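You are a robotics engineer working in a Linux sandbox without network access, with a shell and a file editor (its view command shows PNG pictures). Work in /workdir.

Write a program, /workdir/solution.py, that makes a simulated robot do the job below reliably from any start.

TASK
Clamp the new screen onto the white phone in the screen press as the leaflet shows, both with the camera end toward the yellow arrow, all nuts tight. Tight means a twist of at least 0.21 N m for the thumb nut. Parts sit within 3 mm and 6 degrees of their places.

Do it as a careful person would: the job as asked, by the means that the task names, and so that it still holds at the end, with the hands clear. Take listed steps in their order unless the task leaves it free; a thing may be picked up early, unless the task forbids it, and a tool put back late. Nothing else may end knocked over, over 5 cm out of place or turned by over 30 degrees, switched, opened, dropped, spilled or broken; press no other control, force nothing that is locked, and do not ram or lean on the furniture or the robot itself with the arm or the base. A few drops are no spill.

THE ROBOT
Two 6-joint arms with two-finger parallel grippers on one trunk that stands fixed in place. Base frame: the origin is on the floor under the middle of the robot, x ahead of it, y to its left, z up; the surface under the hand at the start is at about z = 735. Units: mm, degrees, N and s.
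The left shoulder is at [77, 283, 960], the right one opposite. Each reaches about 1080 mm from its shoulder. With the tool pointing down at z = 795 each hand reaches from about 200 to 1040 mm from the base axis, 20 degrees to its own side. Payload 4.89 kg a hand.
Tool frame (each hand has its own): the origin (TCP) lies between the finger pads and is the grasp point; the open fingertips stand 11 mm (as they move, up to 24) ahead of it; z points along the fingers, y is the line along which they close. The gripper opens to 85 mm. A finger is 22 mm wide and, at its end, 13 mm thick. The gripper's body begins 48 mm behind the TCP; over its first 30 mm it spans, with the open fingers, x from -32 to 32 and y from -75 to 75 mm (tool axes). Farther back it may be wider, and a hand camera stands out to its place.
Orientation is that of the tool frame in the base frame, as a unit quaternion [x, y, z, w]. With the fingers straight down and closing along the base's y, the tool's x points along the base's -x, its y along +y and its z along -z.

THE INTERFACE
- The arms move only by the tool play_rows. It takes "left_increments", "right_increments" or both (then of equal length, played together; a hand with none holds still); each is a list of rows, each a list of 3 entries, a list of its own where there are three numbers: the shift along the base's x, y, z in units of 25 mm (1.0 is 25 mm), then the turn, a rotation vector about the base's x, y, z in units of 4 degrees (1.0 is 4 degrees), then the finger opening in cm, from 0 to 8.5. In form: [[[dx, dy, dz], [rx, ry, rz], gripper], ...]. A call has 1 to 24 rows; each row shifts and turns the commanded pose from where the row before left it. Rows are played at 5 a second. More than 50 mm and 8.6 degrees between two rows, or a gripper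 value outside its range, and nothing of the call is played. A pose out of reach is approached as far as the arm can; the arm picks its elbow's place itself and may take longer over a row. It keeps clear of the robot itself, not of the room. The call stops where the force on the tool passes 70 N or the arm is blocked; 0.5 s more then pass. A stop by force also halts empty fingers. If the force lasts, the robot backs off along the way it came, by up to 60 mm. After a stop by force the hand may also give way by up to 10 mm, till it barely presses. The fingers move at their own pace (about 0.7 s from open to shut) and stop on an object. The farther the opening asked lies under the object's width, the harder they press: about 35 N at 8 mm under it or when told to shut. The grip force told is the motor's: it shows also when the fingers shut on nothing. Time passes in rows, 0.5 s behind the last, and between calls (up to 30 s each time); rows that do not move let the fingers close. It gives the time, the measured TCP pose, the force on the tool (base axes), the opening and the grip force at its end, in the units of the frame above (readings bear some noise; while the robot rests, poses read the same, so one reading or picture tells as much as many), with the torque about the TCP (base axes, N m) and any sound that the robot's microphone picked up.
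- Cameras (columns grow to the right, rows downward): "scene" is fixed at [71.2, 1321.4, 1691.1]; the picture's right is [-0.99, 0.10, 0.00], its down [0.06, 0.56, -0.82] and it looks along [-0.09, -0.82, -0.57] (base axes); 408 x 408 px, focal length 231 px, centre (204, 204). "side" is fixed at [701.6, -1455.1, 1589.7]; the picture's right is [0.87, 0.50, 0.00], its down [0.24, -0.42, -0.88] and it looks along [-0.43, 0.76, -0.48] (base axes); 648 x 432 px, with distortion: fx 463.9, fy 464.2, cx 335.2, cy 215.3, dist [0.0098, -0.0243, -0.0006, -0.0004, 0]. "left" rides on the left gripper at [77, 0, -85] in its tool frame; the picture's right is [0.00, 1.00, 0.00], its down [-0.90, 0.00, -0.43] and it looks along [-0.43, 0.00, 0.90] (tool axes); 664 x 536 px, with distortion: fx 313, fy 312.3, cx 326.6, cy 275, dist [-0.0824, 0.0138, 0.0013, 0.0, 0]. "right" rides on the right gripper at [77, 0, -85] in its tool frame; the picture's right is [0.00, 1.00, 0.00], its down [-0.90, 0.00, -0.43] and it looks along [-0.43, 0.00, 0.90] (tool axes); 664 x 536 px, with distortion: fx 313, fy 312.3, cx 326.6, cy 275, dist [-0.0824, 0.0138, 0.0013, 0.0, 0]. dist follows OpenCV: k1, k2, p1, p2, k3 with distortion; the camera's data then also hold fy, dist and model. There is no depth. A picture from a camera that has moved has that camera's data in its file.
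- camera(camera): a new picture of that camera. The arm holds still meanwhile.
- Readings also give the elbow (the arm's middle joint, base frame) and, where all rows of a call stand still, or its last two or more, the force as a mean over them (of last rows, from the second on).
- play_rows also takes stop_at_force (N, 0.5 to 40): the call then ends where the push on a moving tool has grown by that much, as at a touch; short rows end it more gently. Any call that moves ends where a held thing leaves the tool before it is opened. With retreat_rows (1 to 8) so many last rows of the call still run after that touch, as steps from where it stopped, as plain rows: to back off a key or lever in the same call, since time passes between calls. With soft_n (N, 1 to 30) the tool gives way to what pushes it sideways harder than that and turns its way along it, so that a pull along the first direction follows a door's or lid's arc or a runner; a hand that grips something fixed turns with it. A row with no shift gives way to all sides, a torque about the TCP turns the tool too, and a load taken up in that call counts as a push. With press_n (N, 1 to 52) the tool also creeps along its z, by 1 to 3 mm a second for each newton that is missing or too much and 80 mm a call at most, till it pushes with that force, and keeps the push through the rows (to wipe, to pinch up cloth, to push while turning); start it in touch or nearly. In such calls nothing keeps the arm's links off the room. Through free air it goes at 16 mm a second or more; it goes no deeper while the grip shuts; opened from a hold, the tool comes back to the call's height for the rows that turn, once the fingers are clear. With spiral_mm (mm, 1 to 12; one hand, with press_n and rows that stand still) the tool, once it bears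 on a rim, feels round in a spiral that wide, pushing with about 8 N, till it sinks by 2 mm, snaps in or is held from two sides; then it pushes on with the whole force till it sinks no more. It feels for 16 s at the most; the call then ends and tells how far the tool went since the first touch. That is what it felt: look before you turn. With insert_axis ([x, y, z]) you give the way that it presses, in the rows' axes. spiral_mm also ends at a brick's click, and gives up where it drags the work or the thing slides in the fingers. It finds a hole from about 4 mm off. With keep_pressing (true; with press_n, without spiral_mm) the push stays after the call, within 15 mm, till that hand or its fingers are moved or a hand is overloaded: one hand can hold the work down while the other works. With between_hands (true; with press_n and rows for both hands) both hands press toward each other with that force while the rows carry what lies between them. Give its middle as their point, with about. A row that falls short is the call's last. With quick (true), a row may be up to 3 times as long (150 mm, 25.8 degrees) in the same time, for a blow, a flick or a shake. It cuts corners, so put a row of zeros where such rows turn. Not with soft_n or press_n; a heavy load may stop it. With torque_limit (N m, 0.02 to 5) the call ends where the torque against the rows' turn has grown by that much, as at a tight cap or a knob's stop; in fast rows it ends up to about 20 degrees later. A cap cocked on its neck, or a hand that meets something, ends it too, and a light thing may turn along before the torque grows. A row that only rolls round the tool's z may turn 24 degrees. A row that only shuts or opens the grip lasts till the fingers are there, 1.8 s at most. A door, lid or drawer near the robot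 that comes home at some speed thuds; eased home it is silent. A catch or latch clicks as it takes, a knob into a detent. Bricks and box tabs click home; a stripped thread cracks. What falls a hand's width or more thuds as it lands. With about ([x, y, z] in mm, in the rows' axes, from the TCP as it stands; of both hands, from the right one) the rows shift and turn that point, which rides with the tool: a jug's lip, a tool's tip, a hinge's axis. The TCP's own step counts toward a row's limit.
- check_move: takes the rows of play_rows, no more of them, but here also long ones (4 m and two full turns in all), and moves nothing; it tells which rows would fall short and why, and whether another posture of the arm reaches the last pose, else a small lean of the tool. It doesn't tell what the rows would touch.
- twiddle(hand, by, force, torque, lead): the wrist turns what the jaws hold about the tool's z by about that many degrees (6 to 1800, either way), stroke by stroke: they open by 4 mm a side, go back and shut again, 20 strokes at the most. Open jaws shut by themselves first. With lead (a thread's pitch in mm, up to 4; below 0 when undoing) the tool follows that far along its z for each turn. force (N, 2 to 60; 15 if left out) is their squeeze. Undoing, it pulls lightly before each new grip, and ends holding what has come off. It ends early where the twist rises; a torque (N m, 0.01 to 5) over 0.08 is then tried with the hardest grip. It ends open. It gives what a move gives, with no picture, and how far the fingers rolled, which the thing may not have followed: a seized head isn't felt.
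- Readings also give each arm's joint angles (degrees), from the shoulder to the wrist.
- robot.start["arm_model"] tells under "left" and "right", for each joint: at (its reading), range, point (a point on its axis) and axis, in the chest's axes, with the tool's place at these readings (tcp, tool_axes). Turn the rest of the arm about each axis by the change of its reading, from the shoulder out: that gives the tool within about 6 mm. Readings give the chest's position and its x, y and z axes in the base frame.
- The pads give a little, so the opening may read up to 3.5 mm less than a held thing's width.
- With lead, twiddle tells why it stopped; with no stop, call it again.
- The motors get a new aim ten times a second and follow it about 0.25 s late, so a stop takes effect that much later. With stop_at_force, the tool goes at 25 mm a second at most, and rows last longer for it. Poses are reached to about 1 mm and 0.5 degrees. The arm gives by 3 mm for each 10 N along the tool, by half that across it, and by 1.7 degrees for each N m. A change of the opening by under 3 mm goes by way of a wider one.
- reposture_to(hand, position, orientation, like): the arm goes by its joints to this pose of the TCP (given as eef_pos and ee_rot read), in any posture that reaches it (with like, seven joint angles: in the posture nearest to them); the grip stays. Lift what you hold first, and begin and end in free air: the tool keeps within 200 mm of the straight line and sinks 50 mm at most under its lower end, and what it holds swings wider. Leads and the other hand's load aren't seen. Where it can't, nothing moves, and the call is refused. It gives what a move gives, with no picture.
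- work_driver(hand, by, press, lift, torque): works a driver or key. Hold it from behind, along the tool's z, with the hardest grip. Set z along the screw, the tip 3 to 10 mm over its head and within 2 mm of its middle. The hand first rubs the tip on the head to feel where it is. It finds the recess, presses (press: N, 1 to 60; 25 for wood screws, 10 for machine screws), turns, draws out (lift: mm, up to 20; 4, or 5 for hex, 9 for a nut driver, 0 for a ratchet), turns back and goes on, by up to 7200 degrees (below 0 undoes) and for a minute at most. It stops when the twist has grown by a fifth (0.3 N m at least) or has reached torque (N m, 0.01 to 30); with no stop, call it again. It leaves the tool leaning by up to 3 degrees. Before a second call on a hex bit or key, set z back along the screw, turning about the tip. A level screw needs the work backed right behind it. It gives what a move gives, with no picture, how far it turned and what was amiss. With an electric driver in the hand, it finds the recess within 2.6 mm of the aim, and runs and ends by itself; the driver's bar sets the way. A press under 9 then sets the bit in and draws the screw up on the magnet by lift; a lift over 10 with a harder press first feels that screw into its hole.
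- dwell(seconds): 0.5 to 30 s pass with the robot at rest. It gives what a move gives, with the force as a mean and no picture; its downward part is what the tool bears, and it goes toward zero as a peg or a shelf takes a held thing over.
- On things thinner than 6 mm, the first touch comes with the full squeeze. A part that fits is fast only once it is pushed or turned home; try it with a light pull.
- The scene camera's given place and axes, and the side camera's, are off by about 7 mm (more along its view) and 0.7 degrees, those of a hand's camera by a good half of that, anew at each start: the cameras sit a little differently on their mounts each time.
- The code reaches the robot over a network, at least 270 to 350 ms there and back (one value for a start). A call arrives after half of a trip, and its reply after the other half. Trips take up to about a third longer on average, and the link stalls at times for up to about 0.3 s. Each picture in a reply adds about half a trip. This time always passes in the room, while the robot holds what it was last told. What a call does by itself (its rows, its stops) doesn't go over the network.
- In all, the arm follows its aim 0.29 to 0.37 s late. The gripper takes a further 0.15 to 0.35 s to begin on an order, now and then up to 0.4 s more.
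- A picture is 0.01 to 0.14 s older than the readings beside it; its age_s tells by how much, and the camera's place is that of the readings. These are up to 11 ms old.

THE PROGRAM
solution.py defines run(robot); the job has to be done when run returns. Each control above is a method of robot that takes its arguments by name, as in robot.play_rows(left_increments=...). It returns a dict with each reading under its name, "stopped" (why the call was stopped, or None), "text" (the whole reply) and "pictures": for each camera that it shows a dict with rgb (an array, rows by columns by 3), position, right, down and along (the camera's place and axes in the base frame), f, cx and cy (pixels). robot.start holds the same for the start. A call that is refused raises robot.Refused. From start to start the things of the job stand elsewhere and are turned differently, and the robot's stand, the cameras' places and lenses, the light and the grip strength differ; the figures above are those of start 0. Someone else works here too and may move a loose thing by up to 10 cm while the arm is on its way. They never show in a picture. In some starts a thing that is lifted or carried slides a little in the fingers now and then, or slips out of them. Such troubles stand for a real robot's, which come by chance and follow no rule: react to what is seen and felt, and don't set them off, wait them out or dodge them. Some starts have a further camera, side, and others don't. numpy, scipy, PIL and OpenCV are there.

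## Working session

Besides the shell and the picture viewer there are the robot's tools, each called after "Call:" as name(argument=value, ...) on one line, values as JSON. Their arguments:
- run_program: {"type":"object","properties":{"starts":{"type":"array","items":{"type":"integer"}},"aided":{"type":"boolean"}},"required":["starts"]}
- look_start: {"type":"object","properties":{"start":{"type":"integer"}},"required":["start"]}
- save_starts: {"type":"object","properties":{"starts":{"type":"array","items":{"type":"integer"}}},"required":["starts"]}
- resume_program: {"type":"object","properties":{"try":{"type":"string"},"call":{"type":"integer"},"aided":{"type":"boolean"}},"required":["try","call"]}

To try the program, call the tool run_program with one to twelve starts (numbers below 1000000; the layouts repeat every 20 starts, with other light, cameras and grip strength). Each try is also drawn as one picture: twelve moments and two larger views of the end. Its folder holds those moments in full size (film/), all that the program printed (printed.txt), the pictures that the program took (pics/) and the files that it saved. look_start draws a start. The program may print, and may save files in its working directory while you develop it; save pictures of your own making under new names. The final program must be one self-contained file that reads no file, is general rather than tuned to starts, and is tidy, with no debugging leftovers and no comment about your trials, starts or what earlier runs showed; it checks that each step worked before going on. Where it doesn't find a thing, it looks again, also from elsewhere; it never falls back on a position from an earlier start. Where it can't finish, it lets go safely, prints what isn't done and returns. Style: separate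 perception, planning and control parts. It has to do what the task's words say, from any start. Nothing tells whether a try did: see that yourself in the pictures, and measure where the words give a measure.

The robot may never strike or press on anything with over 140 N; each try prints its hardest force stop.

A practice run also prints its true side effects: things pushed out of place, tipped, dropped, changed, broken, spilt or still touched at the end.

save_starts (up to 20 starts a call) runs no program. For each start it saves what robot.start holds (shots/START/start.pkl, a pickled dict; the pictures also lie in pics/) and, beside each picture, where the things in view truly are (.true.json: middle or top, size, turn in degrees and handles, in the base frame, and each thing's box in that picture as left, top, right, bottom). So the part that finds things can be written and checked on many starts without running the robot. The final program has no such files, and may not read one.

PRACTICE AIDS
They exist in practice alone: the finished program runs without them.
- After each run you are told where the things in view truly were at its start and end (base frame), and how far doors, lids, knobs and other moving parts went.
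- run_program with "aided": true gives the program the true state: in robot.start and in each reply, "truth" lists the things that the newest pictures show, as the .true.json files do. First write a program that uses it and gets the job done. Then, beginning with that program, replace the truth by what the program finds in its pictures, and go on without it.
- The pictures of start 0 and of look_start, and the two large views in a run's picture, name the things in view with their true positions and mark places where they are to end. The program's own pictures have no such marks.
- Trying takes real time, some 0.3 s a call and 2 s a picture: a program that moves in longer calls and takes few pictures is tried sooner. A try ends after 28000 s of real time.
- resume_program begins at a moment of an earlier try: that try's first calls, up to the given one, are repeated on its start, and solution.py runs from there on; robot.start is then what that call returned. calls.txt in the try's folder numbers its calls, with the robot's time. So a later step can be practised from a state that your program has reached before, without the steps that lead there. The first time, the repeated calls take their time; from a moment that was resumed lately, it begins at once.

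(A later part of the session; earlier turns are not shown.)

Call:
run_program(starts=[139,133,151,120,121,123,124,125,127,129,130,146])

```text
start 139: the program ran to its end; ended at 555 s after 243 calls; force stops 0; side effects: none; picture: runs/018_start139/film.png
truly, at the start (base frame, mm): screen press base middle [627.0, 0.0, 774.0], turned -90.0 degrees; red rubber bed middle [781.0, 150.0, 745.0], turned -102.0 degrees; white phone body middle [757.0, 8.0, 749.0], turned 179.0 degrees; new screen middle [805.0, 11.0, 745.0], turned -90.0 degrees; yellow rubber pad middle [830.0, -59.0, 748.0], turned 1.0 degrees; pressure plate middle [798.0, -176.0, 749.0], turned -90.0 degrees; cross bar middle [634.0, 227.0, 741.0], turned -69.0 degrees; cross bar middle [625.0, 163.0, 741.0], turned -90.0 degrees; rubber buffer middle [556.0, 121.0, 743.0], turned -151.0 degrees; rubber buffer middle [602.0, 99.0, 743.0], turned -93.0 degrees; rubber buffer middle [503.0, -67.0, 742.0], turned -70.0 degrees; rubber buffer middle [509.0, 149.0, 743.0], turned -60.0 degrees; thumb nut middle [581.0, -171.0, 744.0], turned -36.0 degrees; thumb nut middle [680.0, -180.0, 744.0], turned 90.0 degrees; thumb nut middle [644.0, -135.0, 744.0], turned -88.0 degrees; thumb nut middle [534.0, -233.0, 744.0], turned -71.0 degrees
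truly, at the end (base frame, mm): screen press base middle [627.0, 0.0, 774.0], turned -90.0 degrees; red rubber bed middle [857.0, 210.0, 744.0], turned -93.0 degrees; white phone body middle [757.0, 8.0, 749.0], turned 179.0 degrees; new screen middle [805.0, 11.0, 745.0], turned -90.0 degrees; yellow rubber pad middle [830.0, -59.0, 748.0], turned 1.0 degrees; pressure plate middle [798.0, -176.0, 749.0], turned -90.0 degrees; cross bar middle [634.0, 227.0, 741.0], turned -69.0 degrees; cross bar middle [625.0, 163.0, 741.0], turned -90.0 degrees; rubber buffer middle [556.0, 121.0, 743.0], turned -151.0 degrees; rubber buffer middle [602.0, 99.0, 743.0], turned -93.0 degrees; rubber buffer middle [503.0, -67.0, 742.0], turned -70.0 degrees; rubber buffer middle [509.0, 149.0, 743.0], turned -60.0 degrees; thumb nut middle [581.0, -171.0, 744.0], turned -36.0 degrees; thumb nut middle [680.0, -180.0, 744.0], turned 90.0 degrees; thumb nut middle [644.0, -135.0, 744.0], turned -88.0 degrees; thumb nut middle [534.0, -233.0, 744.0], turned -71.0 degrees
Setback with the red bed: the fingers did not get down beside the red bed
Setback with the red bed: it is not to be found within reach
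Setback with the red bed: the right arm fell short of its goal
Setback with the red bed: it is not to be found within reach
Setback with the red bed: the right arm fell short of its goal
Setback with the red bed: it is not to be found within reach
Setback with the red bed: it is not to be found within reach
Setback with the red bed: it is not to be found within reach
Stopped: no success with the red bed in 8 attempts. Not done: fit the red bed, fit the phone, fit the screen, fit the yellow pad, fit the pressure plate, fit the cross bar, fit the cross bar, fit the buffer, fit the buffer, fit the buffer, fit the buffer, fit the thumb nut, fit the thumb nut, fit the thumb nut, fit the thumb nut, tighten the nuts.

start 133: the program ran to its end; ended at 2379 s after 850 calls; force stops 0; side effects: none; picture: runs/018_start133/film.png
truly, at the start (base frame, mm): screen press base middle [390.0, -41.0, 774.0], turned -91.0 degrees; red rubber bed middle [502.0, 155.0, 744.0], turned -60.0 degrees; white phone body middle [555.0, 40.0, 747.0], turned -90.0 degrees; new screen middle [555.0, -50.0, 745.0], turned -90.0 degrees; yellow rubber pad middle [574.0, -120.0, 746.0], turned 87.0 degrees; pressure plate middle [572.0, -243.0, 749.0], turned 63.0 degrees; cross bar middle [375.0, 165.0, 741.0], turned -90.0 degrees; cross bar middle [354.0, 96.0, 741.0], turned -86.0 degrees; rubber buffer middle [257.0, 72.0, 742.0], turned 145.0 degrees; rubber buffer middle [292.0, 156.0, 743.0], turned 172.0 degrees; rubber buffer middle [304.0, -194.0, 743.0], turned 6.0 degrees; rubber buffer middle [443.0, 63.0, 743.0], turned 17.0 degrees; thumb nut middle [316.0, -146.0, 744.0], turned 15.0 degrees; thumb nut middle [372.0, -231.0, 744.0], turned -38.0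 degrees; thumb nut middle [428.0, -153.0, 744.0], turned -17.0 degrees; thumb nut middle [446.0, -206.0, 744.0], turned -102.0 degrees
truly, at the end (base frame, mm): screen press base middle [389.0, -42.0, 774.0], turned -92.0 degrees; red rubber bed middle [389.0, -41.0, 753.0], turned -92.0 degrees; white phone body middle [389.0, -42.0, 757.0], turned -92.0 degrees; new screen middle [389.0, -41.0, 761.0], turned -92.0 degrees; yellow rubber pad middle [389.0, -41.0, 765.0], turned 88.0 degrees; pressure plate middle [389.0, -42.0, 772.0], turned 88.0 degrees; cross bar middle [354.0, -41.0, 781.0], turned -1.0 degrees; cross bar middle [425.0, -42.0, 781.0], turned -2.0 degrees; rubber buffer middle [354.0, 5.0, 791.0], turned -155.0 degrees; rubber buffer middle [424.0, -88.0, 791.0], turned 116.0 degrees; rubber buffer middle [352.0, -87.0, 792.0], turned 19.0 degrees; rubber buffer middle [426.0, 4.0, 791.0], turned -76.0 degrees; thumb nut middle [352.0, -87.0, 805.0], turned 8.0 degrees; thumb nut middle [424.0, -88.0, 804.0], turned -76.0 degrees; thumb nut middle [354.0, 5.0, 804.0], turned -165.0 degrees; thumb nut middle [426.0, 3.0, 804.0], turned 93.0 degrees
Setback with the red bed: the red bed slipped out of the fingers
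Setback with the red bed: the hand met something on its way down to the red bed
Setback with the red bed: the hand met something on its way down to the red bed
Setback with the red bed: the red bed slipped out of the fingers
Setback with the buffer: the fingers did not close on the buffer
The screen is clamped onto the phone and all four nuts are tight.

start 151: the program ran to its end; ended at 1785 s after 583 calls; force stops 0; side effects: none; picture: runs/018_start151/film.png
truly, at the start (base frame, mm): screen press base middle [339.0, 34.0, 774.0], turned -77.0 degrees; red rubber bed middle [316.0, 172.0, 748.0], turned -79.0 degrees; white phone body middle [521.0, 145.0, 747.0], turned -116.0 degrees; new screen middle [530.0, -2.0, 745.0], turned 78.0 degrees; yellow rubber pad middle [520.0, -31.0, 748.0], turned -141.0 degrees; pressure plate middle [499.0, -161.0, 749.0], turned 108.0 degrees; cross bar middle [325.0, 215.0, 741.0], turned -90.0 degrees; cross bar middle [325.0, 163.0, 741.0], turned -90.0 degrees; rubber buffer middle [227.0, 252.0, 743.0], turned -176.0 degrees; rubber buffer middle [219.0, 151.0, 743.0], turned -93.0 degrees; rubber buffer middle [211.0, 109.0, 743.0], turned -47.0 degrees; rubber buffer middle [416.0, 209.0, 743.0], turned 50.0 degrees; thumb nut middle [394.0, -92.0, 744.0], turned 14.0 degrees; thumb nut middle [331.0, -113.0, 744.0], turned 120.0 degrees; thumb nut middle [366.0, -178.0, 744.0], turned 101.0 degrees; black tray middle [535.0, 396.0, 746.0], turned -90.0 degrees
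truly, at the end (base frame, mm): screen press base middle [338.0, 35.0, 774.0], turned -77.0 degrees; red rubber bed middle [338.0, 34.0, 753.0], turned -77.0 degrees; white phone body middle [338.0, 35.0, 757.0], turned -77.0 degrees; new screen middle [338.0, 34.0, 761.0], turned -77.0 degrees; yellow rubber pad middle [338.0, 35.0, 765.0], turned -77.0 degrees; pressure plate middle [338.0, 34.0, 772.0], turned 103.0 degrees; cross bar middle [304.0, 26.0, 781.0], turned -167.0 degrees; cross bar middle [374.0, 42.0, 781.0], turned -168.0 degrees; rubber buffer middle [293.0, 71.0, 791.0], turned 140.0 degrees; rubber buffer middle [313.0, -17.0, 792.0], turned -157.0 degrees; rubber buffer middle [383.0, -2.0, 791.0], turned -95.0 degrees; rubber buffer middle [363.0, 88.0, 791.0], turned 31.0 degrees; thumb nut middle [313.0, -18.0, 805.0], turned -4.0 degrees; thumb nut middle [363.0, 87.0, 804.0], turned -3.0 degrees; thumb nut middle [293.0, 72.0, 804.0], turned -118.0 degrees; thumb nut middle [383.0, -2.0, 804.0], turned -57.0 degrees
The screen is clamped onto the phone and all four nuts are tight.

start 120: the program ran to its end; ended at 1577 s after 479 calls; force stops 0; side effects: none; picture: runs/018_start120/film.png
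truly, at the start (base frame, mm): screen press base middle [433.0, 14.0, 774.0], turned -82.0 degrees; red rubber bed middle [598.0, 200.0, 746.0], turned 90.0 degrees; white phone body middle [599.0, 58.0, 748.0], turned 2.0 degrees; new screen middle [605.0, 0.0, 745.0], turned -90.0 degrees; yellow rubber pad middle [618.0, -63.0, 747.0], turned -104.0 degrees; pressure plate middle [623.0, -183.0, 749.0], turned 106.0 degrees; cross bar middle [435.0, 211.0, 741.0], turned -99.0 degrees; cross bar middle [443.0, 143.0, 741.0], turned -102.0 degrees; rubber buffer middle [657.0, 125.0, 743.0], turned -123.0 degrees; rubber buffer middle [522.0, -102.0, 743.0], turned -63.0 degrees; thumb nut middle [326.0, 138.0, 744.0], turned -88.0 degrees; thumb nut middle [371.0, -108.0, 744.0], turned -73.0 degrees; label feeder middle [516.0, -335.0, 772.0], turned -90.0 degrees; address label middle [473.0, -335.0, 810.0], turned -90.0 degrees; leaflet middle [832.0, 7.0, 868.0], turned -94.0 degrees; black tray middle [635.0, 396.0, 746.0], turned -90.0 degrees
truly, at the end (base frame, mm): screen press base middle [432.0, 14.0, 774.0], turned -82.0 degrees; red rubber bed middle [432.0, 14.0, 753.0], turned 99.0 degrees; white phone body middle [433.0, 14.0, 757.0], turned -82.0 degrees; new screen middle [432.0, 14.0, 761.0], turned -82.0 degrees; yellow rubber pad middle [432.0, 14.0, 765.0], turned -82.0 degrees; pressure plate middle [432.0, 14.0, 772.0], turned 98.0 degrees; cross bar middle [398.0, 8.0, 781.0], turned 8.0 degrees; cross bar middle [469.0, 20.0, 781.0], turned 8.0 degrees; rubber buffer middle [404.0, -37.0, 792.0], turned -116.0 degrees; thumb nut middle [390.0, 54.0, 804.0], turned 137.0 degrees; thumb nut middle [461.0, 65.0, 804.0], turned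 141.0 degrees; smartphone frame middle [-128.0, -1035.0, 755.0], turned -180.0 degrees; brown mailer right front ear middle [371.0, -772.0, 738.0], turned to -0.0 degrees (shut 90.0, open 0.0); mended green phone middle [400.0, -960.0, 743.0], turned -90.0 degrees
truly, parts that move: brown mailer left inner wall turns from 90 (shut) to 0 (open) degrees: -0 at the start, -0 to -0 on the way, -0 at the end; brown mailer left outer wall turns from 90 (shut) to 0 (open) degrees: -0 at the start, -0 to -0 on the way, -0 at the end; brown mailer right front ear turns from 90 (shut) to 0 (open) degrees: -0 at the start, -0 to -0 on the way, -0 at the end
The screen is clamped onto the phone and all four nuts are tight.

start 121: the program ran to its end; ended at 1688 s after 548 calls; force stops 0; side effects: none; picture: runs/018_start121/film.png
truly, at the start (base frame, mm): screen press base middle [420.0, -110.0, 774.0], turned -90.0 degrees; red rubber bed middle [647.0, 117.0, 743.0], turned 76.0 degrees; white phone body middle [637.0, -3.0, 747.0], turned -94.0 degrees; new screen middle [605.0, -100.0, 745.0], turned -92.0 degrees; yellow rubber pad middle [596.0, -138.0, 747.0], turned -83.0 degrees; pressure plate middle [581.0, -256.0, 748.0], turned -90.0 degrees; cross bar middle [435.0, 118.0, 741.0], turned -89.0 degrees; cross bar middle [435.0, 56.0, 741.0], turned -93.0 degrees; rubber buffer middle [469.0, -241.0, 743.0], turned -39.0 degrees; rubber buffer middle [320.0, -6.0, 743.0], turned -27.0 degrees; rubber buffer middle [350.0, 119.0, 743.0], turned -108.0 degrees; rubber buffer middle [522.0, 23.0, 743.0], turned 38.0 degrees; thumb nut middle [624.0, -324.0, 744.0], turned -69.0 degrees; thumb nut middle [402.0, -267.0, 744.0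], turned 18.0 degrees; thumb nut middle [418.0, -354.0, 743.0], turned 52.0 degrees; thumb nut middle [352.0, -294.0, 744.0], turned -100.0 degrees
truly, at the end (base frame, mm): screen press base middle [419.0, -110.0, 774.0], turned -90.0 degrees; red rubber bed middle [419.0, -110.0, 753.0], turned 90.0 degrees; white phone body middle [419.0, -110.0, 757.0], turned -90.0 degrees; new screen middle [419.0, -110.0, 761.0], turned -90.0 degrees; yellow rubber pad middle [419.0, -110.0, 765.0], turned -90.0 degrees; pressure plate middle [418.0, -110.0, 772.0], turned -90.0 degrees; cross bar middle [383.0, -111.0, 781.0], turned 0.0 degrees; cross bar middle [455.0, -110.0, 781.0], turned 0.0 degrees; rubber buffer middle [455.0, -65.0, 791.0], turned -25.0 degrees; rubber buffer middle [383.0, -64.0, 791.0], turned 23.0 degrees; rubber buffer middle [454.0, -157.0, 791.0], turned -93.0 degrees; rubber buffer middle [382.0, -156.0, 792.0], turned 37.0 degrees; thumb nut middle [455.0, -156.0, 804.0], turned 36.0 degrees; thumb nut middle [455.0, -64.0, 804.0], turned -133.0 degrees; thumb nut middle [383.0, -64.0, 804.0], turned -87.0 degrees; thumb nut middle [383.0, -156.0, 805.0], turned -90.0 degrees
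The screen is clamped onto the phone and all four nuts are tight.

start 123: the program ran to its end; ended at 1579 s after 493 calls; force stops 0; side effects: none; picture: runs/018_start123/film.png
truly, at the start (base frame, mm): screen press base middle [382.0, 18.0, 774.0], turned -93.0 degrees; red rubber bed middle [469.0, 204.0, 744.0], turned 155.0 degrees; white phone body middle [607.0, 87.0, 745.0], turned 90.0 degrees; new screen middle [555.0, 0.0, 745.0], turned -90.0 degrees; yellow rubber pad middle [589.0, -78.0, 746.0], turned -78.0 degrees; pressure plate middle [617.0, -241.0, 745.0], turned 4.0 degrees; cross bar middle [323.0, 243.0, 741.0], turned 45.0 degrees; cross bar middle [375.0, 163.0, 741.0], turned -90.0 degrees; rubber buffer middle [367.0, 125.0, 743.0], turned -111.0 degrees; rubber buffer middle [319.0, -143.0, 743.0], turned 75.0 degrees; rubber buffer middle [515.0, -154.0, 743.0], turned 54.0 degrees; rubber buffer middle [509.0, 56.0, 743.0], turned -74.0 degrees; thumb nut middle [367.0, -165.0, 744.0], turned 30.0 degrees; thumb nut middle [427.0, -237.0, 744.0], turned 45.0 degrees; thumb nut middle [388.0, -92.0, 744.0], turned 83.0 degrees; thumb nut middle [310.0, -204.0, 744.0], turned -124.0 degrees
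truly, at the end (base frame, mm): screen press base middle [382.0, 18.0, 774.0], turned -93.0 degrees; red rubber bed middle [382.0, 18.0, 753.0], turned -93.0 degrees; white phone body middle [382.0, 18.0, 757.0], turned -93.0 degrees; new screen middle [382.0, 18.0, 761.0], turned -93.0 degrees; yellow rubber pad middle [382.0, 18.0, 765.0], turned -93.0 degrees; pressure plate middle [382.0, 18.0, 772.0], turned 87.0 degrees; cross bar middle [418.0, 16.0, 781.0], turned -3.0 degrees; cross bar middle [346.0, 19.0, 781.0], turned 177.0 degrees; rubber buffer middle [420.0, 61.0, 791.0], turned -115.0 degrees; rubber buffer middle [415.0, -30.0, 791.0], turned 71.0 degrees; rubber buffer middle [348.0, 65.0, 791.0], turned 54.0 degrees; rubber buffer middle [343.0, -26.0, 792.0], turned -46.0 degrees; thumb nut middle [344.0, -26.0, 805.0], turned 16.0 degrees; thumb nut middle [349.0, 66.0, 804.0], turned -116.0 degrees; thumb nut middle [420.0, 62.0, 804.0], turned -6.0 degrees; thumb nut middle [416.0, -30.0, 804.0], turned 142.0 degrees
The screen is clamped onto the phone and all four nuts are tight.

start 124: the program ran to its end; ended at 1680 s after 527 calls; force stops 0; side effects: none; picture: runs/018_start124/film.png
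truly, at the start (base frame, mm): screen press base middle [395.0, -38.0, 774.0], turned -97.0 degrees; red rubber bed middle [555.0, 130.0, 747.0], turned -90.0 degrees; white phone body middle [586.0, 34.0, 747.0], turned -63.0 degrees; new screen middle [349.0, 125.0, 746.0], turned 92.0 degrees; yellow rubber pad middle [602.0, -252.0, 744.0], turned -33.0 degrees; pressure plate middle [399.0, -259.0, 742.0], turned 99.0 degrees; cross bar middle [374.0, 161.0, 741.0], turned -85.0 degrees; cross bar middle [375.0, 113.0, 741.0], turned -90.0 degrees; rubber buffer middle [562.0, 187.0, 743.0], turned 136.0 degrees; rubber buffer middle [432.0, -174.0, 743.0], turned -69.0 degrees; rubber buffer middle [306.0, -254.0, 743.0], turned 77.0 degrees; rubber buffer middle [333.0, 64.0, 743.0], turned 12.0 degrees; thumb nut middle [535.0, -94.0, 744.0], turned -98.0 degrees; thumb nut middle [511.0, -284.0, 744.0], turned 98.0 degrees; thumb nut middle [365.0, -182.0, 744.0], turned 21.0 degrees; thumb nut middle [259.0, -48.0, 743.0], turned 148.0 degrees
truly, at the end (base frame, mm): screen press base middle [395.0, -38.0, 774.0], turned -97.0 degrees; red rubber bed middle [394.0, -39.0, 753.0], turned -98.0 degrees; white phone body middle [394.0, -38.0, 757.0], turned -97.0 degrees; new screen middle [395.0, -39.0, 761.0], turned -98.0 degrees; yellow rubber pad middle [394.0, -38.0, 765.0], turned -97.0 degrees; pressure plate middle [394.0, -38.0, 772.0], turned 82.0 degrees; cross bar middle [360.0, -33.0, 781.0], turned -7.0 degrees; cross bar middle [431.0, -43.0, 781.0], turned -8.0 degrees; rubber buffer middle [365.0, 11.0, 791.0], turned 105.0 degrees; rubber buffer middle [425.0, -89.0, 791.0], turned 103.0 degrees; thumb nut middle [353.0, -79.0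, 805.0], turned -97.0 degrees; thumb nut middle [424.0, -89.0, 804.0], turned -29.0 degrees; thumb nut middle [436.0, 2.0, 804.0], turned -97.0 degrees; thumb nut middle [365.0, 12.0, 804.0], turned 8.0 degrees; brown mailer right front ear middle [321.0, -822.0, 738.0], turned to -0.0 degrees (shut 90.0, open 0.0); mended green phone middle [350.0, -1010.0, 743.0], turned -90.0 degrees
truly, parts that move: brown mailer right front ear turns from 90 (shut) to 0 (open) degrees: -0 at the start, -0 to -0 on the way, -0 at the end
Setback with the buffer: the fingers did not close on the buffer
The screen is clamped onto the phone and all four nuts are tight.

start 125: the program ran to its end; ended at 1632 s after 480 calls; force stops 0; side effects: none; picture: runs/018_start125/film.png
truly, at the start (base frame, mm): screen press base middle [377.0, -50.0, 774.0], turned -90.0 degrees; red rubber bed middle [555.0, 130.0, 747.0], turned -90.0 degrees; white phone body middle [554.0, 44.0, 747.0], turned -98.0 degrees; new screen middle [555.0, -50.0, 745.0], turned -90.0 degrees; yellow rubber pad middle [601.0, -73.0, 748.0], turned -87.0 degrees; pressure plate middle [638.0, -252.0, 742.0], turned -164.0 degrees; cross bar middle [348.0, 200.0, 741.0], turned 140.0 degrees; cross bar middle [407.0, 83.0, 741.0], turned 79.0 degrees; rubber buffer middle [272.0, 171.0, 743.0], turned -41.0 degrees; rubber buffer middle [353.0, -183.0, 743.0], turned -3.0 degrees; rubber buffer middle [439.0, 197.0, 743.0], turned -142.0 degrees; thumb nut middle [434.0, -198.0, 744.0], turned -112.0 degrees; thumb nut middle [307.0, -219.0, 744.0], turned 173.0 degrees; thumb nut middle [370.0, -240.0, 744.0], turned 155.0 degrees; thumb nut middle [508.0, -116.0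, 744.0], turned 87.0 degrees; address label middle [423.0, -385.0, 810.0], turned -90.0 degrees
truly, at the end (base frame, mm): screen press base middle [377.0, -50.0, 774.0], turned -90.0 degrees; red rubber bed middle [377.0, -50.0, 753.0], turned -90.0 degrees; white phone body middle [377.0, -50.0, 757.0], turned -90.0 degrees; new screen middle [377.0, -50.0, 761.0], turned -90.0 degrees; yellow rubber pad middle [377.0, -50.0, 765.0], turned -90.0 degrees; pressure plate middle [376.0, -50.0, 772.0], turned 90.0 degrees; cross bar middle [341.0, -50.0, 781.0], turned -180.0 degrees; cross bar middle [413.0, -50.0, 781.0], turned 180.0 degrees; rubber buffer middle [341.0, -4.0, 791.0], turned 19.0 degrees; rubber buffer middle [413.0, -96.0, 791.0], turned -158.0 degrees; thumb nut middle [341.0, -96.0, 805.0], turned -96.0 degrees; thumb nut middle [413.0, -4.0, 804.0], turned 21.0 degrees; thumb nut middle [413.0, -96.0, 804.0], turned 68.0 degrees; thumb nut middle [341.0, -4.0, 804.0], turned -19.0 degrees; brown mailer right front ear middle [322.0, -822.0, 738.0], turned to -0.0 degrees (shut 90.0, open 0.0); mended green phone middle [350.0, -1010.0, 743.0], turned -90.0 degrees
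truly, parts that move: brown mailer right front ear turns from 90 (shut) to 0 (open) degrees: -0 at the start, -0 to -0 on the way, -0 at the end
The screen is clamped onto the phone and all four nuts are tight.

start 127: the program ran to its end; ended at 1786 s after 592 calls; force stops 0; side effects: none; picture: runs/018_start127/film.png
truly, at the start (base frame, mm): screen press base middle [377.0, 0.0, 774.0], turned -90.0 degrees; red rubber bed middle [555.0, 180.0, 747.0], turned -90.0 degrees; white phone body middle [555.0, 90.0, 747.0], turned -90.0 degrees; new screen middle [555.0, 0.0, 745.0], turned -90.0 degrees; yellow rubber pad middle [542.0, -50.0, 748.0], turned 143.0 degrees; pressure plate middle [530.0, -170.0, 749.0], turned -83.0 degrees; cross bar middle [383.0, 216.0, 741.0], turned -84.0 degrees; cross bar middle [343.0, 133.0, 741.0], turned -119.0 degrees; rubber buffer middle [263.0, 49.0, 743.0], turned 136.0 degrees; rubber buffer middle [395.0, -192.0, 743.0], turned 5.0 degrees; rubber buffer middle [432.0, 154.0, 743.0], turned 140.0 degrees; rubber buffer middle [488.0, 241.0, 743.0], turned -69.0 degrees; thumb nut middle [298.0, -221.0, 744.0], turned 166.0 degrees; thumb nut middle [416.0, -141.0, 744.0], turned -137.0 degrees; thumb nut middle [344.0, -151.0, 744.0], turned 8.0 degrees; thumb nut middle [634.0, -91.0, 744.0], turned -100.0 degrees
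truly, at the end (base frame, mm): screen press base middle [377.0, 0.0, 774.0], turned -90.0 degrees; red rubber bed middle [376.0, 0.0, 753.0], turned -90.0 degrees; white phone body middle [377.0, 0.0, 757.0], turned -90.0 degrees; new screen middle [377.0, 0.0, 761.0], turned -90.0 degrees; yellow rubber pad middle [377.0, 1.0, 765.0], turned -90.0 degrees; pressure plate middle [377.0, 0.0, 772.0], turned -90.0 degrees; cross bar middle [340.0, 1.0, 781.0], turned -180.0 degrees; cross bar middle [412.0, 0.0, 781.0], turned -180.0 degrees; rubber buffer middle [340.0, 46.0, 791.0], turned 77.0 degrees; rubber buffer middle [340.0, -46.0, 792.0], turned 5.0 degrees; rubber buffer middle [412.0, 46.0, 791.0], turned 122.0 degrees; rubber buffer middle [412.0, -46.0, 791.0], turned -55.0 degrees; thumb nut middle [413.0, -46.0, 804.0], turned 34.0 degrees; thumb nut middle [413.0, 46.0, 804.0], turned 94.0 degrees; thumb nut middle [341.0, -46.0, 805.0], turned -19.0 degrees; thumb nut middle [341.0, 46.0, 804.0], turned 43.0 degrees
The screen is clamped onto the phone and all four nuts are tight.

start 129: the program ran to its end; ended at 1977 s after 983 calls; force stops 0; side effects: none; picture: runs/018_start129/film.png
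truly, at the start (base frame, mm): screen press base middle [377.0, 50.0, 774.0], turned -90.0 degrees; red rubber bed middle [555.0, 230.0, 747.0], turned -90.0 degrees; white phone body middle [581.0, 151.0, 747.0], turned -90.0 degrees; new screen middle [555.0, 50.0, 745.0], turned -90.0 degrees; yellow rubber pad middle [545.0, -5.0, 748.0], turned 45.0 degrees; pressure plate middle [534.0, -120.0, 749.0], turned -90.0 degrees; cross bar middle [367.0, 286.0, 741.0], turned 85.0 degrees; cross bar middle [371.0, 227.0, 741.0], turned -78.0 degrees; rubber buffer middle [319.0, -117.0, 743.0], turned -33.0 degrees; rubber buffer middle [465.0, 157.0, 743.0], turned 180.0 degrees; rubber buffer middle [469.0, 244.0, 743.0], turned 14.0 degrees; rubber buffer middle [374.0, 165.0, 743.0], turned -78.0 degrees; thumb nut middle [650.0, -108.0, 743.0], turned 84.0 degrees; thumb nut middle [382.0, -135.0, 744.0], turned 33.0 degrees; thumb nut middle [392.0, -67.0, 744.0], turned -113.0 degrees; thumb nut middle [343.0, -66.0, 744.0], turned -86.0 degrees
truly, at the end (base frame, mm): screen press base middle [377.0, 50.0, 774.0], turned -90.0 degrees; red rubber bed middle [377.0, 50.0, 753.0], turned -90.0 degrees; white phone body middle [377.0, 50.0, 759.0], turned -90.0 degrees; new screen middle [377.0, 44.0, 769.0], turned -90.0 degrees; yellow rubber pad middle [556.0, 1.0, 743.0], turned 90.0 degrees; pressure plate middle [544.0, 88.0, 746.0], turned -90.0 degrees; cross bar middle [367.0, 286.0, 741.0], turned 85.0 degrees; cross bar middle [371.0, 227.0, 741.0], turned -78.0 degrees; rubber buffer middle [465.0, 157.0, 743.0], turned 180.0 degrees; rubber buffer middle [469.0, 244.0, 743.0], turned 14.0 degrees; rubber buffer middle [374.0, 165.0, 743.0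], turned -78.0 degrees; thumb nut middle [650.0, -108.0, 743.0], turned 84.0 degrees; thumb nut middle [382.0, -135.0, 744.0], turned 33.0 degrees; thumb nut middle [392.0, -67.0, 744.0], turned -113.0 degrees; thumb nut middle [343.0, -66.0, 744.0], turned -86.0 degrees; mended green phone middle [350.0, -910.0, 743.0], turned -90.0 degrees
Setback with the screen: the screen slipped out of the fingers
Setback with the screen: it is not to be found within reach
Setback with the screen: it is not to be found within reach
Setback with the screen: it is not to be found within reach
Setback with the screen: it is not to be found within reach
Setback with the screen: it is not to be found within reach
Setback with the screen: it is not to be found within reach
Setback with the screen: it is not to be found within reach
Stopped: no success with the screen in 8 attempts. Not done: fit the screen, fit the yellow pad, fit the pressure plate, fit the cross bar, fit the cross bar, fit the buffer, fit the buffer, fit the buffer, fit the buffer, fit the thumb nut, fit the thumb nut, fit the thumb nut, fit the thumb nut, tighten the nuts.

start 130: the program ran to its end; ended at 1725 s after 552 calls; force stops 0; side effects: none; picture: runs/018_start130/film.png
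truly, at the start (base frame, mm): screen press base middle [412.0, -8.0, 774.0], turned -89.0 degrees; red rubber bed middle [405.0, 222.0, 747.0], turned -3.0 degrees; white phone body middle [543.0, 120.0, 745.0], turned 92.0 degrees; new screen middle [605.0, 0.0, 745.0], turned -90.0 degrees; yellow rubber pad middle [606.0, -17.0, 748.0], turned 104.0 degrees; pressure plate middle [662.0, -244.0, 745.0], turned 27.0 degrees; cross bar middle [424.0, 219.0, 741.0], turned -85.0 degrees; cross bar middle [637.0, 216.0, 741.0], turned -132.0 degrees; rubber buffer middle [327.0, 110.0, 743.0], turned -126.0 degrees; rubber buffer middle [694.0, 65.0, 743.0], turned -145.0 degrees; rubber buffer middle [424.0, 117.0, 743.0], turned -118.0 degrees; thumb nut middle [514.0, -131.0, 744.0], turned -6.0 degrees; thumb nut middle [592.0, -129.0, 744.0], turned 42.0 degrees; thumb nut middle [483.0, -191.0, 744.0], turned -111.0 degrees; black tray middle [635.0, 396.0, 746.0], turned -90.0 degrees; leaflet middle [833.0, 15.0, 868.0], turned -90.0 degrees
truly, at the end (base frame, mm): screen press base middle [412.0, -8.0, 774.0], turned -89.0 degrees; red rubber bed middle [412.0, -8.0, 753.0], turned -89.0 degrees; white phone body middle [412.0, -8.0, 757.0], turned -89.0 degrees; new screen middle [412.0, -8.0, 761.0], turned -89.0 degrees; yellow rubber pad middle [412.0, -8.0, 765.0], turned 91.0 degrees; pressure plate middle [412.0, -8.0, 772.0], turned 91.0 degrees; cross bar middle [449.0, -8.0, 781.0], turned 1.0 degrees; cross bar middle [377.0, -8.0, 781.0], turned -179.0 degrees; rubber buffer middle [377.0, -54.0, 791.0], turned -80.0 degrees; rubber buffer middle [376.0, 38.0, 791.0], turned -84.0 degrees; rubber buffer middle [447.0, 38.0, 791.0],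 turned -133.0 degrees; thumb nut middle [377.0, -54.0, 804.0], turned -47.0 degrees; thumb nut middle [447.0, 39.0, 804.0], turned -50.0 degrees; thumb nut middle [375.0, 38.0, 804.0], turned 152.0 degrees; thumb nut middle [449.0, -53.0, 804.0], turned 142.0 degrees; smartphone frame middle [-128.0, -1035.0, 755.0], turned -180.0 degrees
The screen is clamped onto the phone and all four nuts are tight.

start 146: the program ran to its end; ended at 1033 s after 526 calls; force stops 0; side effects: none; picture: runs/018_start146/film.png
truly, at the start (base frame, mm): screen press base middle [369.0, -75.0, 774.0], turned -87.0 degrees; red rubber bed middle [497.0, 99.0, 746.0], turned 79.0 degrees; white phone body middle [540.0, -105.0, 747.0], turned -95.0 degrees; new screen middle [328.0, 93.0, 746.0], turned -60.0 degrees; yellow rubber pad middle [418.0, -225.0, 743.0], turned -88.0 degrees; pressure plate middle [556.0, -267.0, 747.0], turned -10.0 degrees; cross bar middle [292.0, 120.0, 741.0], turned -90.0 degrees; cross bar middle [323.0, 73.0, 741.0], turned -89.0 degrees; rubber buffer middle [228.0, -17.0, 743.0], turned 34.0 degrees; rubber buffer middle [553.0, 1.0, 743.0], turned -120.0 degrees; rubber buffer middle [231.0, 65.0, 743.0], turned 86.0 degrees; rubber buffer middle [600.0, -168.0, 742.0], turned -38.0 degrees; thumb nut middle [315.0, -220.0, 744.0], turned -62.0 degrees; thumb nut middle [339.0, -340.0, 744.0], turned 46.0 degrees; thumb nut middle [493.0, 11.0, 744.0], turned 36.0 degrees; thumb nut middle [259.0, -271.0, 744.0], turned 56.0 degrees
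truly, at the end (base frame, mm): screen press base middle [369.0, -75.0, 774.0], turned -87.0 degrees; red rubber bed middle [369.0, -75.0, 753.0], turned 93.0 degrees; white phone body middle [369.0, -75.0, 759.0], turned -87.0 degrees; new screen middle [369.0, -75.0, 763.0], turned -87.0 degrees; yellow rubber pad middle [369.0, -75.0, 766.0], turned -87.0 degrees; pressure plate middle [368.0, -75.0, 774.0], turned -87.0 degrees; cross bar middle [405.0, -73.0, 783.0], turned 3.0 degrees; cross bar middle [409.0, 54.0, 741.0], turned -89.0 degrees; rubber buffer middle [228.0, -17.0, 743.0], turned 34.0 degrees; rubber buffer middle [553.0, 1.0, 743.0], turned -120.0 degrees; rubber buffer middle [231.0, 65.0, 743.0], turned 86.0 degrees; rubber buffer middle [600.0, -168.0, 742.0], turned -38.0 degrees; thumb nut middle [315.0, -220.0, 744.0], turned -62.0 degrees; thumb nut middle [339.0, -340.0, 744.0], turned 46.0 degrees; thumb nut middle [493.0, 11.0, 744.0], turned 36.0 degrees; thumb nut middle [259.0, -271.0, 744.0], turned 56.0 degrees
Setback with the cross bar: the fingers did not close on the cross bar
Setback with the cross bar: it is not to be found within reach
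Setback with the cross bar: it is not to be found within reach
Setback with the cross bar: it is not to be found within reach
Setback with the cross bar: it is not to be found within reach
Setback with the cross bar: it is not to be found within reach
Setback with the cross bar: it is not to be found within reach
Setback with the cross bar: it is not to be found within reach
Setback with the cross bar: it is not to be found within reach
Stopped: no success with the cross bar in 8 attempts. Not done: fit the cross bar, fit the buffer, fit the buffer, fit the buffer, fit the buffer, fit the thumb nut, fit the thumb nut, fit the thumb nut, fit the thumb nut, tighten the nuts.
```

```bash
cd /workdir/runs; cut -c1-260 018_start139/log.txt | grep -v "^      [a-z]" | head -70
```

```text
== fit_part red bed #2 t=0.0
  survey right pic7 press (627.0,0.6,750.4) y-0.1 t0.0 mount [ 1.23  1.65 -4.76 -0.07  0.22 -0.71] unexpl 2895
  hover pic8 red bed (780.9,150.1,746.4) y168.1 t10.8 h-12 tilt5 Grasp c6.9
    glance pic8 n=14
  Grasp red bed (780.5,150.2,746.3) y168.0 t10.8 q1.00 h-12 [12.   -0.24 13.63] tilt5 open66 depth3.1 cost8.1
  [  touch4 left 7.9] #33 t=71.0 (791.7,146.3,764.4) y168.1 t5.3 F[ 0.5 -0.6  1.3] w=66.4 g=0.4 stopped in row 4 (right hand): the force on the tool changed 
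!! SETBACK #33 pic8 q[0.36, 0.38, 0.32, 0.21] the fingers did not get down beside the red bed
  [TAKE STOCK] #33 t=71.0 (791.7,146.3,764.4) y168.1 t5.3 F[ 0.5 -0.6  1.3] w=66.4 g=0.4 stopped in row 4 (right hand): the force on the tool changed 
    check_move: right hand would fall short: row 1 (row 1: joint 3 at its end (1 is at the shoulder); short by 34.0 mm and 0.0
  survey right pic15 press (626.8,0.2,750.4) y-0.1 t0.0 mount [ 1.23  1.65 -4.76 -0.07  0.22 -0.71] unexpl 2882
  hover pic16 red bed (780.7,150.0,746.3) y168.1 t10.9 h78 tilt0 Push c6.7
    glance pic16 n=14
  Push red bed (780.6,149.8,746.2) y168.1 t10.8 q1.00 h78 [38.17 -8.02  0.  ] tilt0 open0 depth4.0 cost6.7
  [down dz=[-0.07  0.32  0.54]] #68 t=147.1 (702.1,166.8,766.0) y-101.8 t0.3 F[ 0.7  0.5 -0.2] w=0.0 g=22.4  
  [shoved] #72 t=156.8 (737.3,158.2,858.3) y-101.7 t0.2 F[-0.2  0.  -0.6] w=84.7 g=0.1  
    glance pic17 n=14
    check_move: right hand would fall short: row 6 (row 6: joint 3 at its end (1 is at the shoulder); short by 8.0 mm and 0.0 
    check_move: right hand would fall short: row 4 (row 4: joint 3 at its end (1 is at the shoulder); short by 7.0 mm and 0.0 
    check_move: right hand would fall short: row 4, 5, 6 (row 4: joint 3 at its end (1 is at the shoulder); short by 18.0 mm a
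    check_move: right hand would fall short: row 3, 4 (row 3: joint 3 at its end (1 is at the shoulder); short by 19.0 mm and 
    check_move: right hand would fall short: row 6 (row 6: joint 3 at its end (1 is at the shoulder); short by 9.0 mm and 0.0 
    check_move: right hand would fall short: row 4 (row 4: joint 3 at its end (1 is at the shoulder); short by 8.0 mm and 0.0 
    check_move: right hand would fall short: row 4, 5, 6 (row 4: joint 3 at its end (1 is at the shoulder); short by 7.0 mm an
    check_move: right hand would fall short: row 3, 4 (row 3: joint 3 at its end (1 is at the shoulder); short by 7.0 mm and 8
    check_move: right hand would fall short: row 6 (row 6: joint 3 at its end (1 is at the shoulder); short by 13.0 mm and 0.0
    check_move: right hand would fall short: row 4 (row 4: joint 3 at its end (1 is at the shoulder); short by 12.0 mm and 0.0
    check_move: right hand would fall short: row 8 (row 8: joint 3 at its end (1 is at the shoulder); short by 9.0 mm and 0.0 
    check_move: right hand would fall short: row 6 (row 6: joint 3 at its end (1 is at the shoulder); short by 10.0 mm and 0.0
    check_move: right hand would fall short: row 4 (row 4: joint 3 at its end (1 is at the shoulder); short by 5.0 mm and 0.0 
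    check_move: right hand would fall short: row 2 (row 2: joint 3 at its end (1 is at the shoulder); short by 6.0 mm and 0.0 
    check_move: right hand would fall short: row 8 (row 8: joint 3 at its end (1 is at the shoulder); short by 9.0 mm and 0.0 
    check_move: right hand would fall short: row 6 (row 6: joint 3 at its end (1 is at the shoulder); short by 10.0 mm and 0.0
    check_move: right hand would fall short: row 6 (row 6: joint 3 at its end (1 is at the shoulder); short by 8.0 mm and 0.0 
    check_move: right hand would fall short: row 4 (row 4: joint 3 at its end (1 is at the shoulder); short by 7.0 mm and 0.0 
    check_move: right hand would fall short: row 10 (row 10: joint 3 at its end (1 is at the shoulder); short by 12.0 mm and 0
    check_move: right hand would fall short: row 8 (row 8: joint 3 at its end (1 is at the shoulder); short by 12.0 mm and 0.0
    check_move: right hand would fall short: row 4, 5, 6 (row 4: joint 3 at its end (1 is at the shoulder); short by 18.0 mm a
    check_move: right hand would fall short: row 3, 4 (row 3: joint 3 at its end (1 is at the shoulder); short by 19.0 mm and 
  hover pic18 red bed (813.1,143.9,745.2) y168.2 t6.8 h-12 tilt15 Push c8.7
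    glance pic18 n=14
    check_move: right hand would fall short: row 4 (row 4: joint 3 at its end (1 is at the shoulder); short by 7.0 mm and 0.0 
    check_move: right hand would fall short: row 2 (row 2: joint 3 at its end (1 is at the shoulder); short by 7.0 mm and 0.0 
    check_move: right hand would fall short: row 2, 3, 4 (row 2: joint 3 at its end (1 is at the shoulder); short by 4.0 mm an
    check_move: right hand would fall short: row 1, 2 (row 1: joint 3 at its end (1 is at the shoulder); short by 4.0 mm and 1
    check_move: right hand would fall short: row 8 (row 8: joint 3 at its end (1 is at the shoulder); short by 7.0 mm and 0.0 
    check_move: right hand would fall short: row 6 (row 6: joint 3 at its end (1 is at the shoulder); short by 7.0 mm and 0.0 
    check_move: right hand would fall short: row 6, 7, 8 (row 6: joint 3 at its end (1 is at the shoulder); short by 6.0 mm an
    check_move: right hand would fall short: row 5, 6 (row 5: joint 3 at its end (1 is at the shoulder); short by 6.0 mm and 1
    check_move: right hand would fall short: row 6 (row 6: joint 3 at its end (1 is at the shoulder); short by 10.0 mm and 0.0
    check_move: right hand would fall short: row 4 (row 4: joint 3 at its end (1 is at the shoulder); short by 10.0 mm and 0.0
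  Push red bed (813.4,144.0,745.2) y168.1 t6.8 q0.97 h-12 [ 8.02 38.17  0.  ] tilt15 open0 depth4.0 cost8.7
  [down dz=[-0.61  0.17  0.33]] #114 t=201.4 (805.8,97.9,763.2) y168.2 t14.9 F[0.2 0.  0.3] w=0.0 g=23.1  
  [shoved] #118 t=210.8 (812.7,133.4,858.6) y168.4 t15.0 F[-1.1  0.2  0.1] w=84.8 g=0.0  
    glance pic19 n=14
    check_move: right hand would fall short: row 4 (row 4: joint 3 at its end (1 is at the shoulder); short by 4.0 mm and 0.0 
    check_move: right hand would fall short: row 2 (row 2: joint 3 at its end (1 is at the shoulder); short by 5.0 mm and 0.0 
  Push red bed (819.4,177.4,747.8) y170.6 t0.2 q0.97 h-9 [ 6.4  38.47  0.  ] tilt15 open0 depth4.0 cost10.2
  [down dz=[ 0.17 -0.15 -0.  ]] #127 t=232.8 (812.9,130.7,769.3) y170.8 t15.0 F[-0.1 -1.  -0.6] w=0.0 g=21.1  
  [shoved] #131 t=242.1 (818.4,166.2,858.2) y170.8 t15.1 F[-0.2 -0.2 -0.4] w=85.0 g=0.0  
    glance pic20 n=14
!! SETBACK #132 pic20 q[0.43, 0.35, 0.39, 0.19] it is not to be found within reach
  [TAKE STOCK] #132 t=242.1 (818.4,166.2,858.2) y170.8 t15.1 F[-0.2 -0.2 -0.4] w=85.0 g=0.0  
!! SETBACK #135 pic20 q[0.43, 0.35, 0.39, 0.19] the right arm fell short of its goal
  [TAKE STOCK] #135 t=252.5 (816.4,165.0,882.5) y170.8 t15.3 F[-0.4  0.9 -0.2] w=85.0 g=0.0  
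    check_move: right hand would fall short: row 1 (row 1: joint 3 at its end (1 is at the shoulder); short by 44.0 mm and 0.0
  survey right pic27 press (626.9,0.4,750.4) y-0.1 t0.0 mount [ 1.23  1.65 -4.76 -0.07  0.22 -0.71] unexpl 2839
  hover pic28 red bed (823.3,209.4,746.1) y173.8 t9.5 h84 tilt15 Push c15.0
    glance pic28 n=14
  Push red bed (823.2,209.4,746.1) y173.8 t9.5 q0.97 h84 [38.77 -4.23  0.  ] tilt15 open0 depth4.0 cost15.0
  [down dz=[ 0.09 -0.33  0.33]] #166 t=330.5 (744.1,219.1,766.3) y-96.4 t15.0 F[-0.2 -0.5 -0.5] w=0.2 g=21.5  
```

```bash
cd /workdir/runs; awk '/== fit_part cross bar/{n++} n>=2' 018_start146/log.txt | cut -c1-420 | head -40
```

```text
== fit_part cross bar #209 t=389.8
  survey right pic53 press (368.4,-75.1,750.3) y2.9 t0.0 mount [-5.02 -4.52 -3.59 -0.36  0.07 -0.11] unexpl 2538
      thumb  (492.6,10.8,750.3) y1.4 t1.5 q0.96; thumb  (314.6,-219.9,750.3) y-7.7 t2.0 q0.93; buffer (230.5,64.9,748.7) y0.3 t0.9 q0.87; thumb  (259.1,-270.9,750.3) y2.3 t2.4 q0.86; thumb  (339.1,-339.4,750.3) y-7.2 t0.9 q0.85; buffer (227.5,-17.3,748.3) y0.2 t1.2 q0.84; buffer (552.2,0.8,748.3) y0.1 t2.4 q0.84; buffer (600.2,-167.8,747.2) y0.2 t7.3 q0.82
!! SETBACK #230 pic53 q[0.37, 0.3, 0.32, 0.82] it is not to be found within reach
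  [TAKE STOCK] #230 t=423.6 (361.7,-109.1,904.8) y-100.2 t20.0 F[-0.5  0.9  0. ] w=85.1 g=0.2  
  survey right pic60 press (368.4,-75.2,750.3) y2.9 t0.0 mount [-5.02 -4.52 -3.59 -0.36  0.07 -0.11] unexpl 2538
      thumb  (492.6,10.7,750.3) y1.5 t1.5 q0.96; thumb  (314.7,-219.7,750.3) y-7.6 t2.0 q0.88; thumb  (259.3,-271.1,750.3) y2.3 t2.4 q0.85; buffer (600.0,-167.7,747.2) y0.2 t7.3 q0.84; buffer (227.5,-17.4,748.3) y0.2 t1.2 q0.83; buffer (552.1,0.8,748.3) y0.1 t2.4 q0.83; buffer (230.6,64.8,748.7) y0.3 t0.9 q0.83; thumb  (338.9,-339.3,750.3) y-7.3 t0.9 q0.78
  survey right pic67 press (368.3,-75.2,750.3) y2.9 t0.0 mount [-5.02 -4.52 -3.59 -0.36  0.07 -0.11] unexpl 2520
      thumb  (492.3,10.7,750.3) y1.5 t1.5 q0.95; thumb  (314.7,-220.0,750.3) y-7.6 t2.0 q0.89; thumb  (259.1,-271.1,750.3) y2.3 t2.4 q0.88; buffer (600.0,-167.7,747.2) y0.2 t7.3 q0.84; thumb  (338.7,-339.7,750.3) y-7.1 t1.5 q0.84; buffer (227.4,-17.5,748.3) y0.2 t1.2 q0.82; buffer (552.0,0.8,748.3) y0.1 t2.0 q0.79; buffer (230.3,64.9,748.3) y0.4 t0.7 q0.78
!! SETBACK #272 pic67 q[0.32, 0.25, 0.05, 0.84] it is not to be found within reach
  [TAKE STOCK] #272 t=510.8 (362.7,-109.5,905.3) y-100.0 t20.1 F[-1.2 -0.1 -0.1] w=85.1 g=0.0  
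  survey right pic74 press (368.3,-75.1,750.3) y2.9 t0.0 mount [-5.02 -4.52 -3.59 -0.36  0.07 -0.11] unexpl 2529
      thumb  (492.5,10.8,750.3) y1.7 t1.5 q0.94; thumb  (314.5,-219.8,750.3) y-7.6 t2.0 q0.89; thumb  (259.0,-270.8,750.3) y2.3 t2.4 q0.86; buffer (230.4,64.9,748.5) y0.1 t0.9 q0.85; buffer (600.1,-167.8,747.1) y0.2 t7.3 q0.83; thumb  (338.9,-339.3,750.3) y-7.2 t1.5 q0.83; buffer (552.2,0.9,748.3) y0.1 t2.3 q0.81; buffer (227.5,-17.3,748.4) y0.2 t0.8 q0.79
  survey right pic81 press (368.3,-75.2,750.3) y2.9 t0.0 mount [-5.02 -4.52 -3.59 -0.36  0.07 -0.11] unexpl 2549
      thumb  (492.6,10.7,750.3) y1.9 t1.5 q0.96; buffer (227.4,-17.4,748.3) y0.2 t1.5 q0.91; thumb  (314.7,-219.9,750.3) y-7.6 t2.0 q0.89; buffer (230.6,64.9,748.5) y0.1 t0.9 q0.89; thumb  (259.3,-271.1,750.3) y2.3 t2.4 q0.87; thumb  (339.2,-339.2,750.3) y-7.3 t1.5 q0.87; buffer (600.0,-167.8,747.1) y0.2 t7.3 q0.83; buffer (552.2,0.9,748.3) y0.1 t3.0 q0.78
!! SETBACK #314 pic81 q[0.1, 0.32, 0.2, 0.06] it is not to be found within reach
  [TAKE STOCK] #314 t=597.6 (362.5,-109.2,904.4) y-99.9 t19.9 F[ 0.2  1.3 -0.4] w=85.1 g=0.0  
  survey right pic88 press (368.4,-75.1,750.3) y2.9 t0.0 mount [-5.02 -4.52 -3.59 -0.36  0.07 -0.11] unexpl 2526
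      thumb  (492.5,10.8,750.3) y2.0 t1.5 q0.96; thumb  (314.7,-220.0,750.3) y-7.6 t2.0 q0.89; thumb  (259.1,-271.0,750.3) y2.3 t2.4 q0.88; buffer (227.4,-17.4,748.3) y0.2 t1.5 q0.84; thumb  (338.8,-339.0,750.3) y-7.3 t1.5 q0.84; buffer (599.9,-167.7,747.2) y0.2 t7.3 q0.82; buffer (552.1,0.9,748.3) y0.1 t1.6 q0.82; buffer (230.4,64.9,748.5) y0.1 t0.9 q0.80
  survey right pic95 press (368.3,-75.0,750.3) y2.9 t0.0 mount [-5.02 -4.52 -3.59 -0.36  0.07 -0.11] unexpl 2549
      thumb  (492.5,10.8,750.3) y2.3 t1.5 q0.95; thumb  (314.5,-219.8,750.3) y-7.6 t2.0 q0.91; buffer (227.4,-17.3,748.3) y0.2 t1.5 q0.88; buffer (230.4,65.0,748.5) y0.2 t0.5 q0.88; thumb  (259.1,-270.8,750.3) y2.2 t2.4 q0.86; thumb  (339.0,-339.1,750.3) y-7.4 t1.5 q0.84; buffer (600.0,-167.8,747.1) y0.2 t7.3 q0.83; buffer (552.0,0.9,748.3) y0.1 t1.6 q0.80
!! SETBACK #356 pic95 q[0.3, 0.35, 0.34, 0.88] it is not to be found within reach
  [TAKE STOCK] #356 t=683.8 (362.2,-109.4,904.6) y-100.1 t20.1 F[-1.2  0.7  0.9] w=85.1 g=0.0  
  survey right pic102 press (368.4,-75.1,750.3) y2.9 t0.0 mount [-5.02 -4.52 -3.59 -0.36  0.07 -0.11] unexpl 2524
      thumb  (492.7,10.8,750.3) y2.6 t1.5 q0.93; thumb  (314.7,-219.8,750.3) y-7.6 t2.0 q0.90; thumb  (259.2,-271.0,750.3) y2.3 t2.4 q0.88; buffer (227.4,-17.2,748.3) y0.2 t1.5 q0.87; buffer (230.5,65.0,748.5) y0.2 t0.5 q0.84; buffer (600.2,-167.7,747.1) y0.2 t7.3 q0.84; buffer (552.3,0.8,748.3) y0.1 t1.6 q0.81; thumb  (339.1,-339.1,750.3) y-7.5 t1.5 q0.76
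  survey right pic109 press (368.3,-75.2,750.3) y2.9 t0.0 mount [-5.02 -4.52 -3.59 -0.36  0.07 -0.11] unexpl 2535
      thumb  (492.4,10.7,750.3) y3.0 t1.5 q0.94; thumb  (258.7,-271.6,750.3) y2.5 t2.1 q0.93; thumb  (314.6,-220.0,750.3) y-7.7 t2.0 q0.88; buffer (599.9,-167.8,747.1) y0.2 t7.3 q0.84; buffer (227.3,-17.4,748.3) y0.2 t1.5 q0.83; buffer (230.4,65.0,748.5) y0.2 t0.5 q0.81; thumb  (338.8,-339.7,750.3) y-7.1 t1.6 q0.80; buffer (551.9,0.8,748.3) y0.1 t1.6 q0.78
!! SETBACK #398 pic109 q[0.13, 0.33, 0.38, 0.4] it is not to be found within reach
  [TAKE STOCK] #398 t=768.1 (363.1,-109.1,904.2) y-99.8 t19.9 F[-0.4  0.7 -0.6] w=85.1 g=0.1  
  survey right pic116 press (368.3,-75.0,750.3) y2.9 t0.0 mount [-5.02 -4.52 -3.59 -0.36  0.07 -0.11] unexpl 2522
      thumb  (492.4,10.9,750.3) y3.4 t1.5 q0.94; thumb  (314.7,-219.7,750.3) y-7.6 t2.0 q0.92; buffer (227.4,-17.3,748.3) y0.2 t1.5 q0.90; buffer (230.5,65.0,748.5) y0.2 t0.5 q0.88; thumb  (259.3,-270.8,750.3) y2.4 t2.1 q0.87; thumb  (338.9,-339.3,750.3) y-7.2 t1.6 q0.84; buffer (599.9,-167.7,747.1) y0.2 t7.3 q0.83; buffer (552.0,1.1,748.3) y0.1 t2.1 q0.77
  survey right pic123 press (368.3,-75.2,750.3) y2.9 t0.0 mount [-5.02 -4.52 -3.59 -0.36  0.07 -0.11] unexpl 2526
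      thumb  (492.6,10.7,750.3) y3.8 t1.5 q0.96; thumb  (314.6,-219.9,750.3) y-7.6 t2.1 q0.88; buffer (230.4,64.9,748.5) y0.2 t0.5 q0.88; buffer (227.3,-17.4,748.3) y0.2 t1.5 q0.87; buffer (600.0,-167.7,747.1) y0.2 t7.3 q0.87; thumb  (259.2,-271.1,750.3) y2.5 t2.1 q0.86; buffer (552.3,0.8,748.3) y0.1 t3.0 q0.82; thumb  (339.0,-339.1,750.3) y-7.3 t1.6 q0.81
!! SETBACK #440 pic123 q[0.24, 0.28, 0.14, 0.82] it is not to be found within reach
  [TAKE STOCK] #440 t=853.8 (363.1,-108.5,904.6) y-99.9 t20.1 F[ 0.4  0.6 -0.5] w=85.1 g=0.1  
  survey right pic130 press (368.4,-75.0,750.3) y2.9 t0.0 mount [-5.02 -4.52 -3.59 -0.36  0.07 -0.11] unexpl 2538
      thumb  (492.5,10.7,750.3) y4.2 t1.5 q0.92; thumb  (259.1,-271.0,750.3) y2.5 t2.1 q0.89; buffer (230.4,65.0,748.5) y0.2 t0.5 q0.86; thumb  (314.7,-220.0,750.3) y-7.6 t2.1 q0.86; buffer (227.4,-17.3,748.3) y0.2 t1.5 q0.86; buffer (600.1,-167.7,747.1) y0.2 t7.3 q0.81; thumb  (338.9,-340.0,750.3) y-7.5 t1.4 q0.80; buffer (552.1,0.9,748.3) y0.1 t3.0 q0.80
  survey right pic137 press (368.2,-75.2,750.3) y2.9 t0.0 mount [-5.02 -4.52 -3.59 -0.36  0.07 -0.11] unexpl 2522
      thumb  (492.4,10.7,750.3) y4.8 t1.5 q0.95; thumb  (314.5,-219.9,750.3) y-7.6 t2.1 q0.92; thumb  (259.0,-270.9,750.3) y2.4 t2.1 q0.86; thumb  (338.9,-339.2,750.3) y-7.5 t1.4 q0.85; buffer (227.4,-17.4,748.3) y0.2 t1.5 q0.84; buffer (599.9,-167.7,747.1) y0.2 t7.3 q0.84; buffer (552.0,0.8,748.3) y0.1 t3.0 q0.83; buffer (230.4,64.9,748.5) y0.2 t0.5 q0.83
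!! SETBACK #482 pic137 q[0.24, 0.35, 0.33, 0.33] it is not to be found within reach
```

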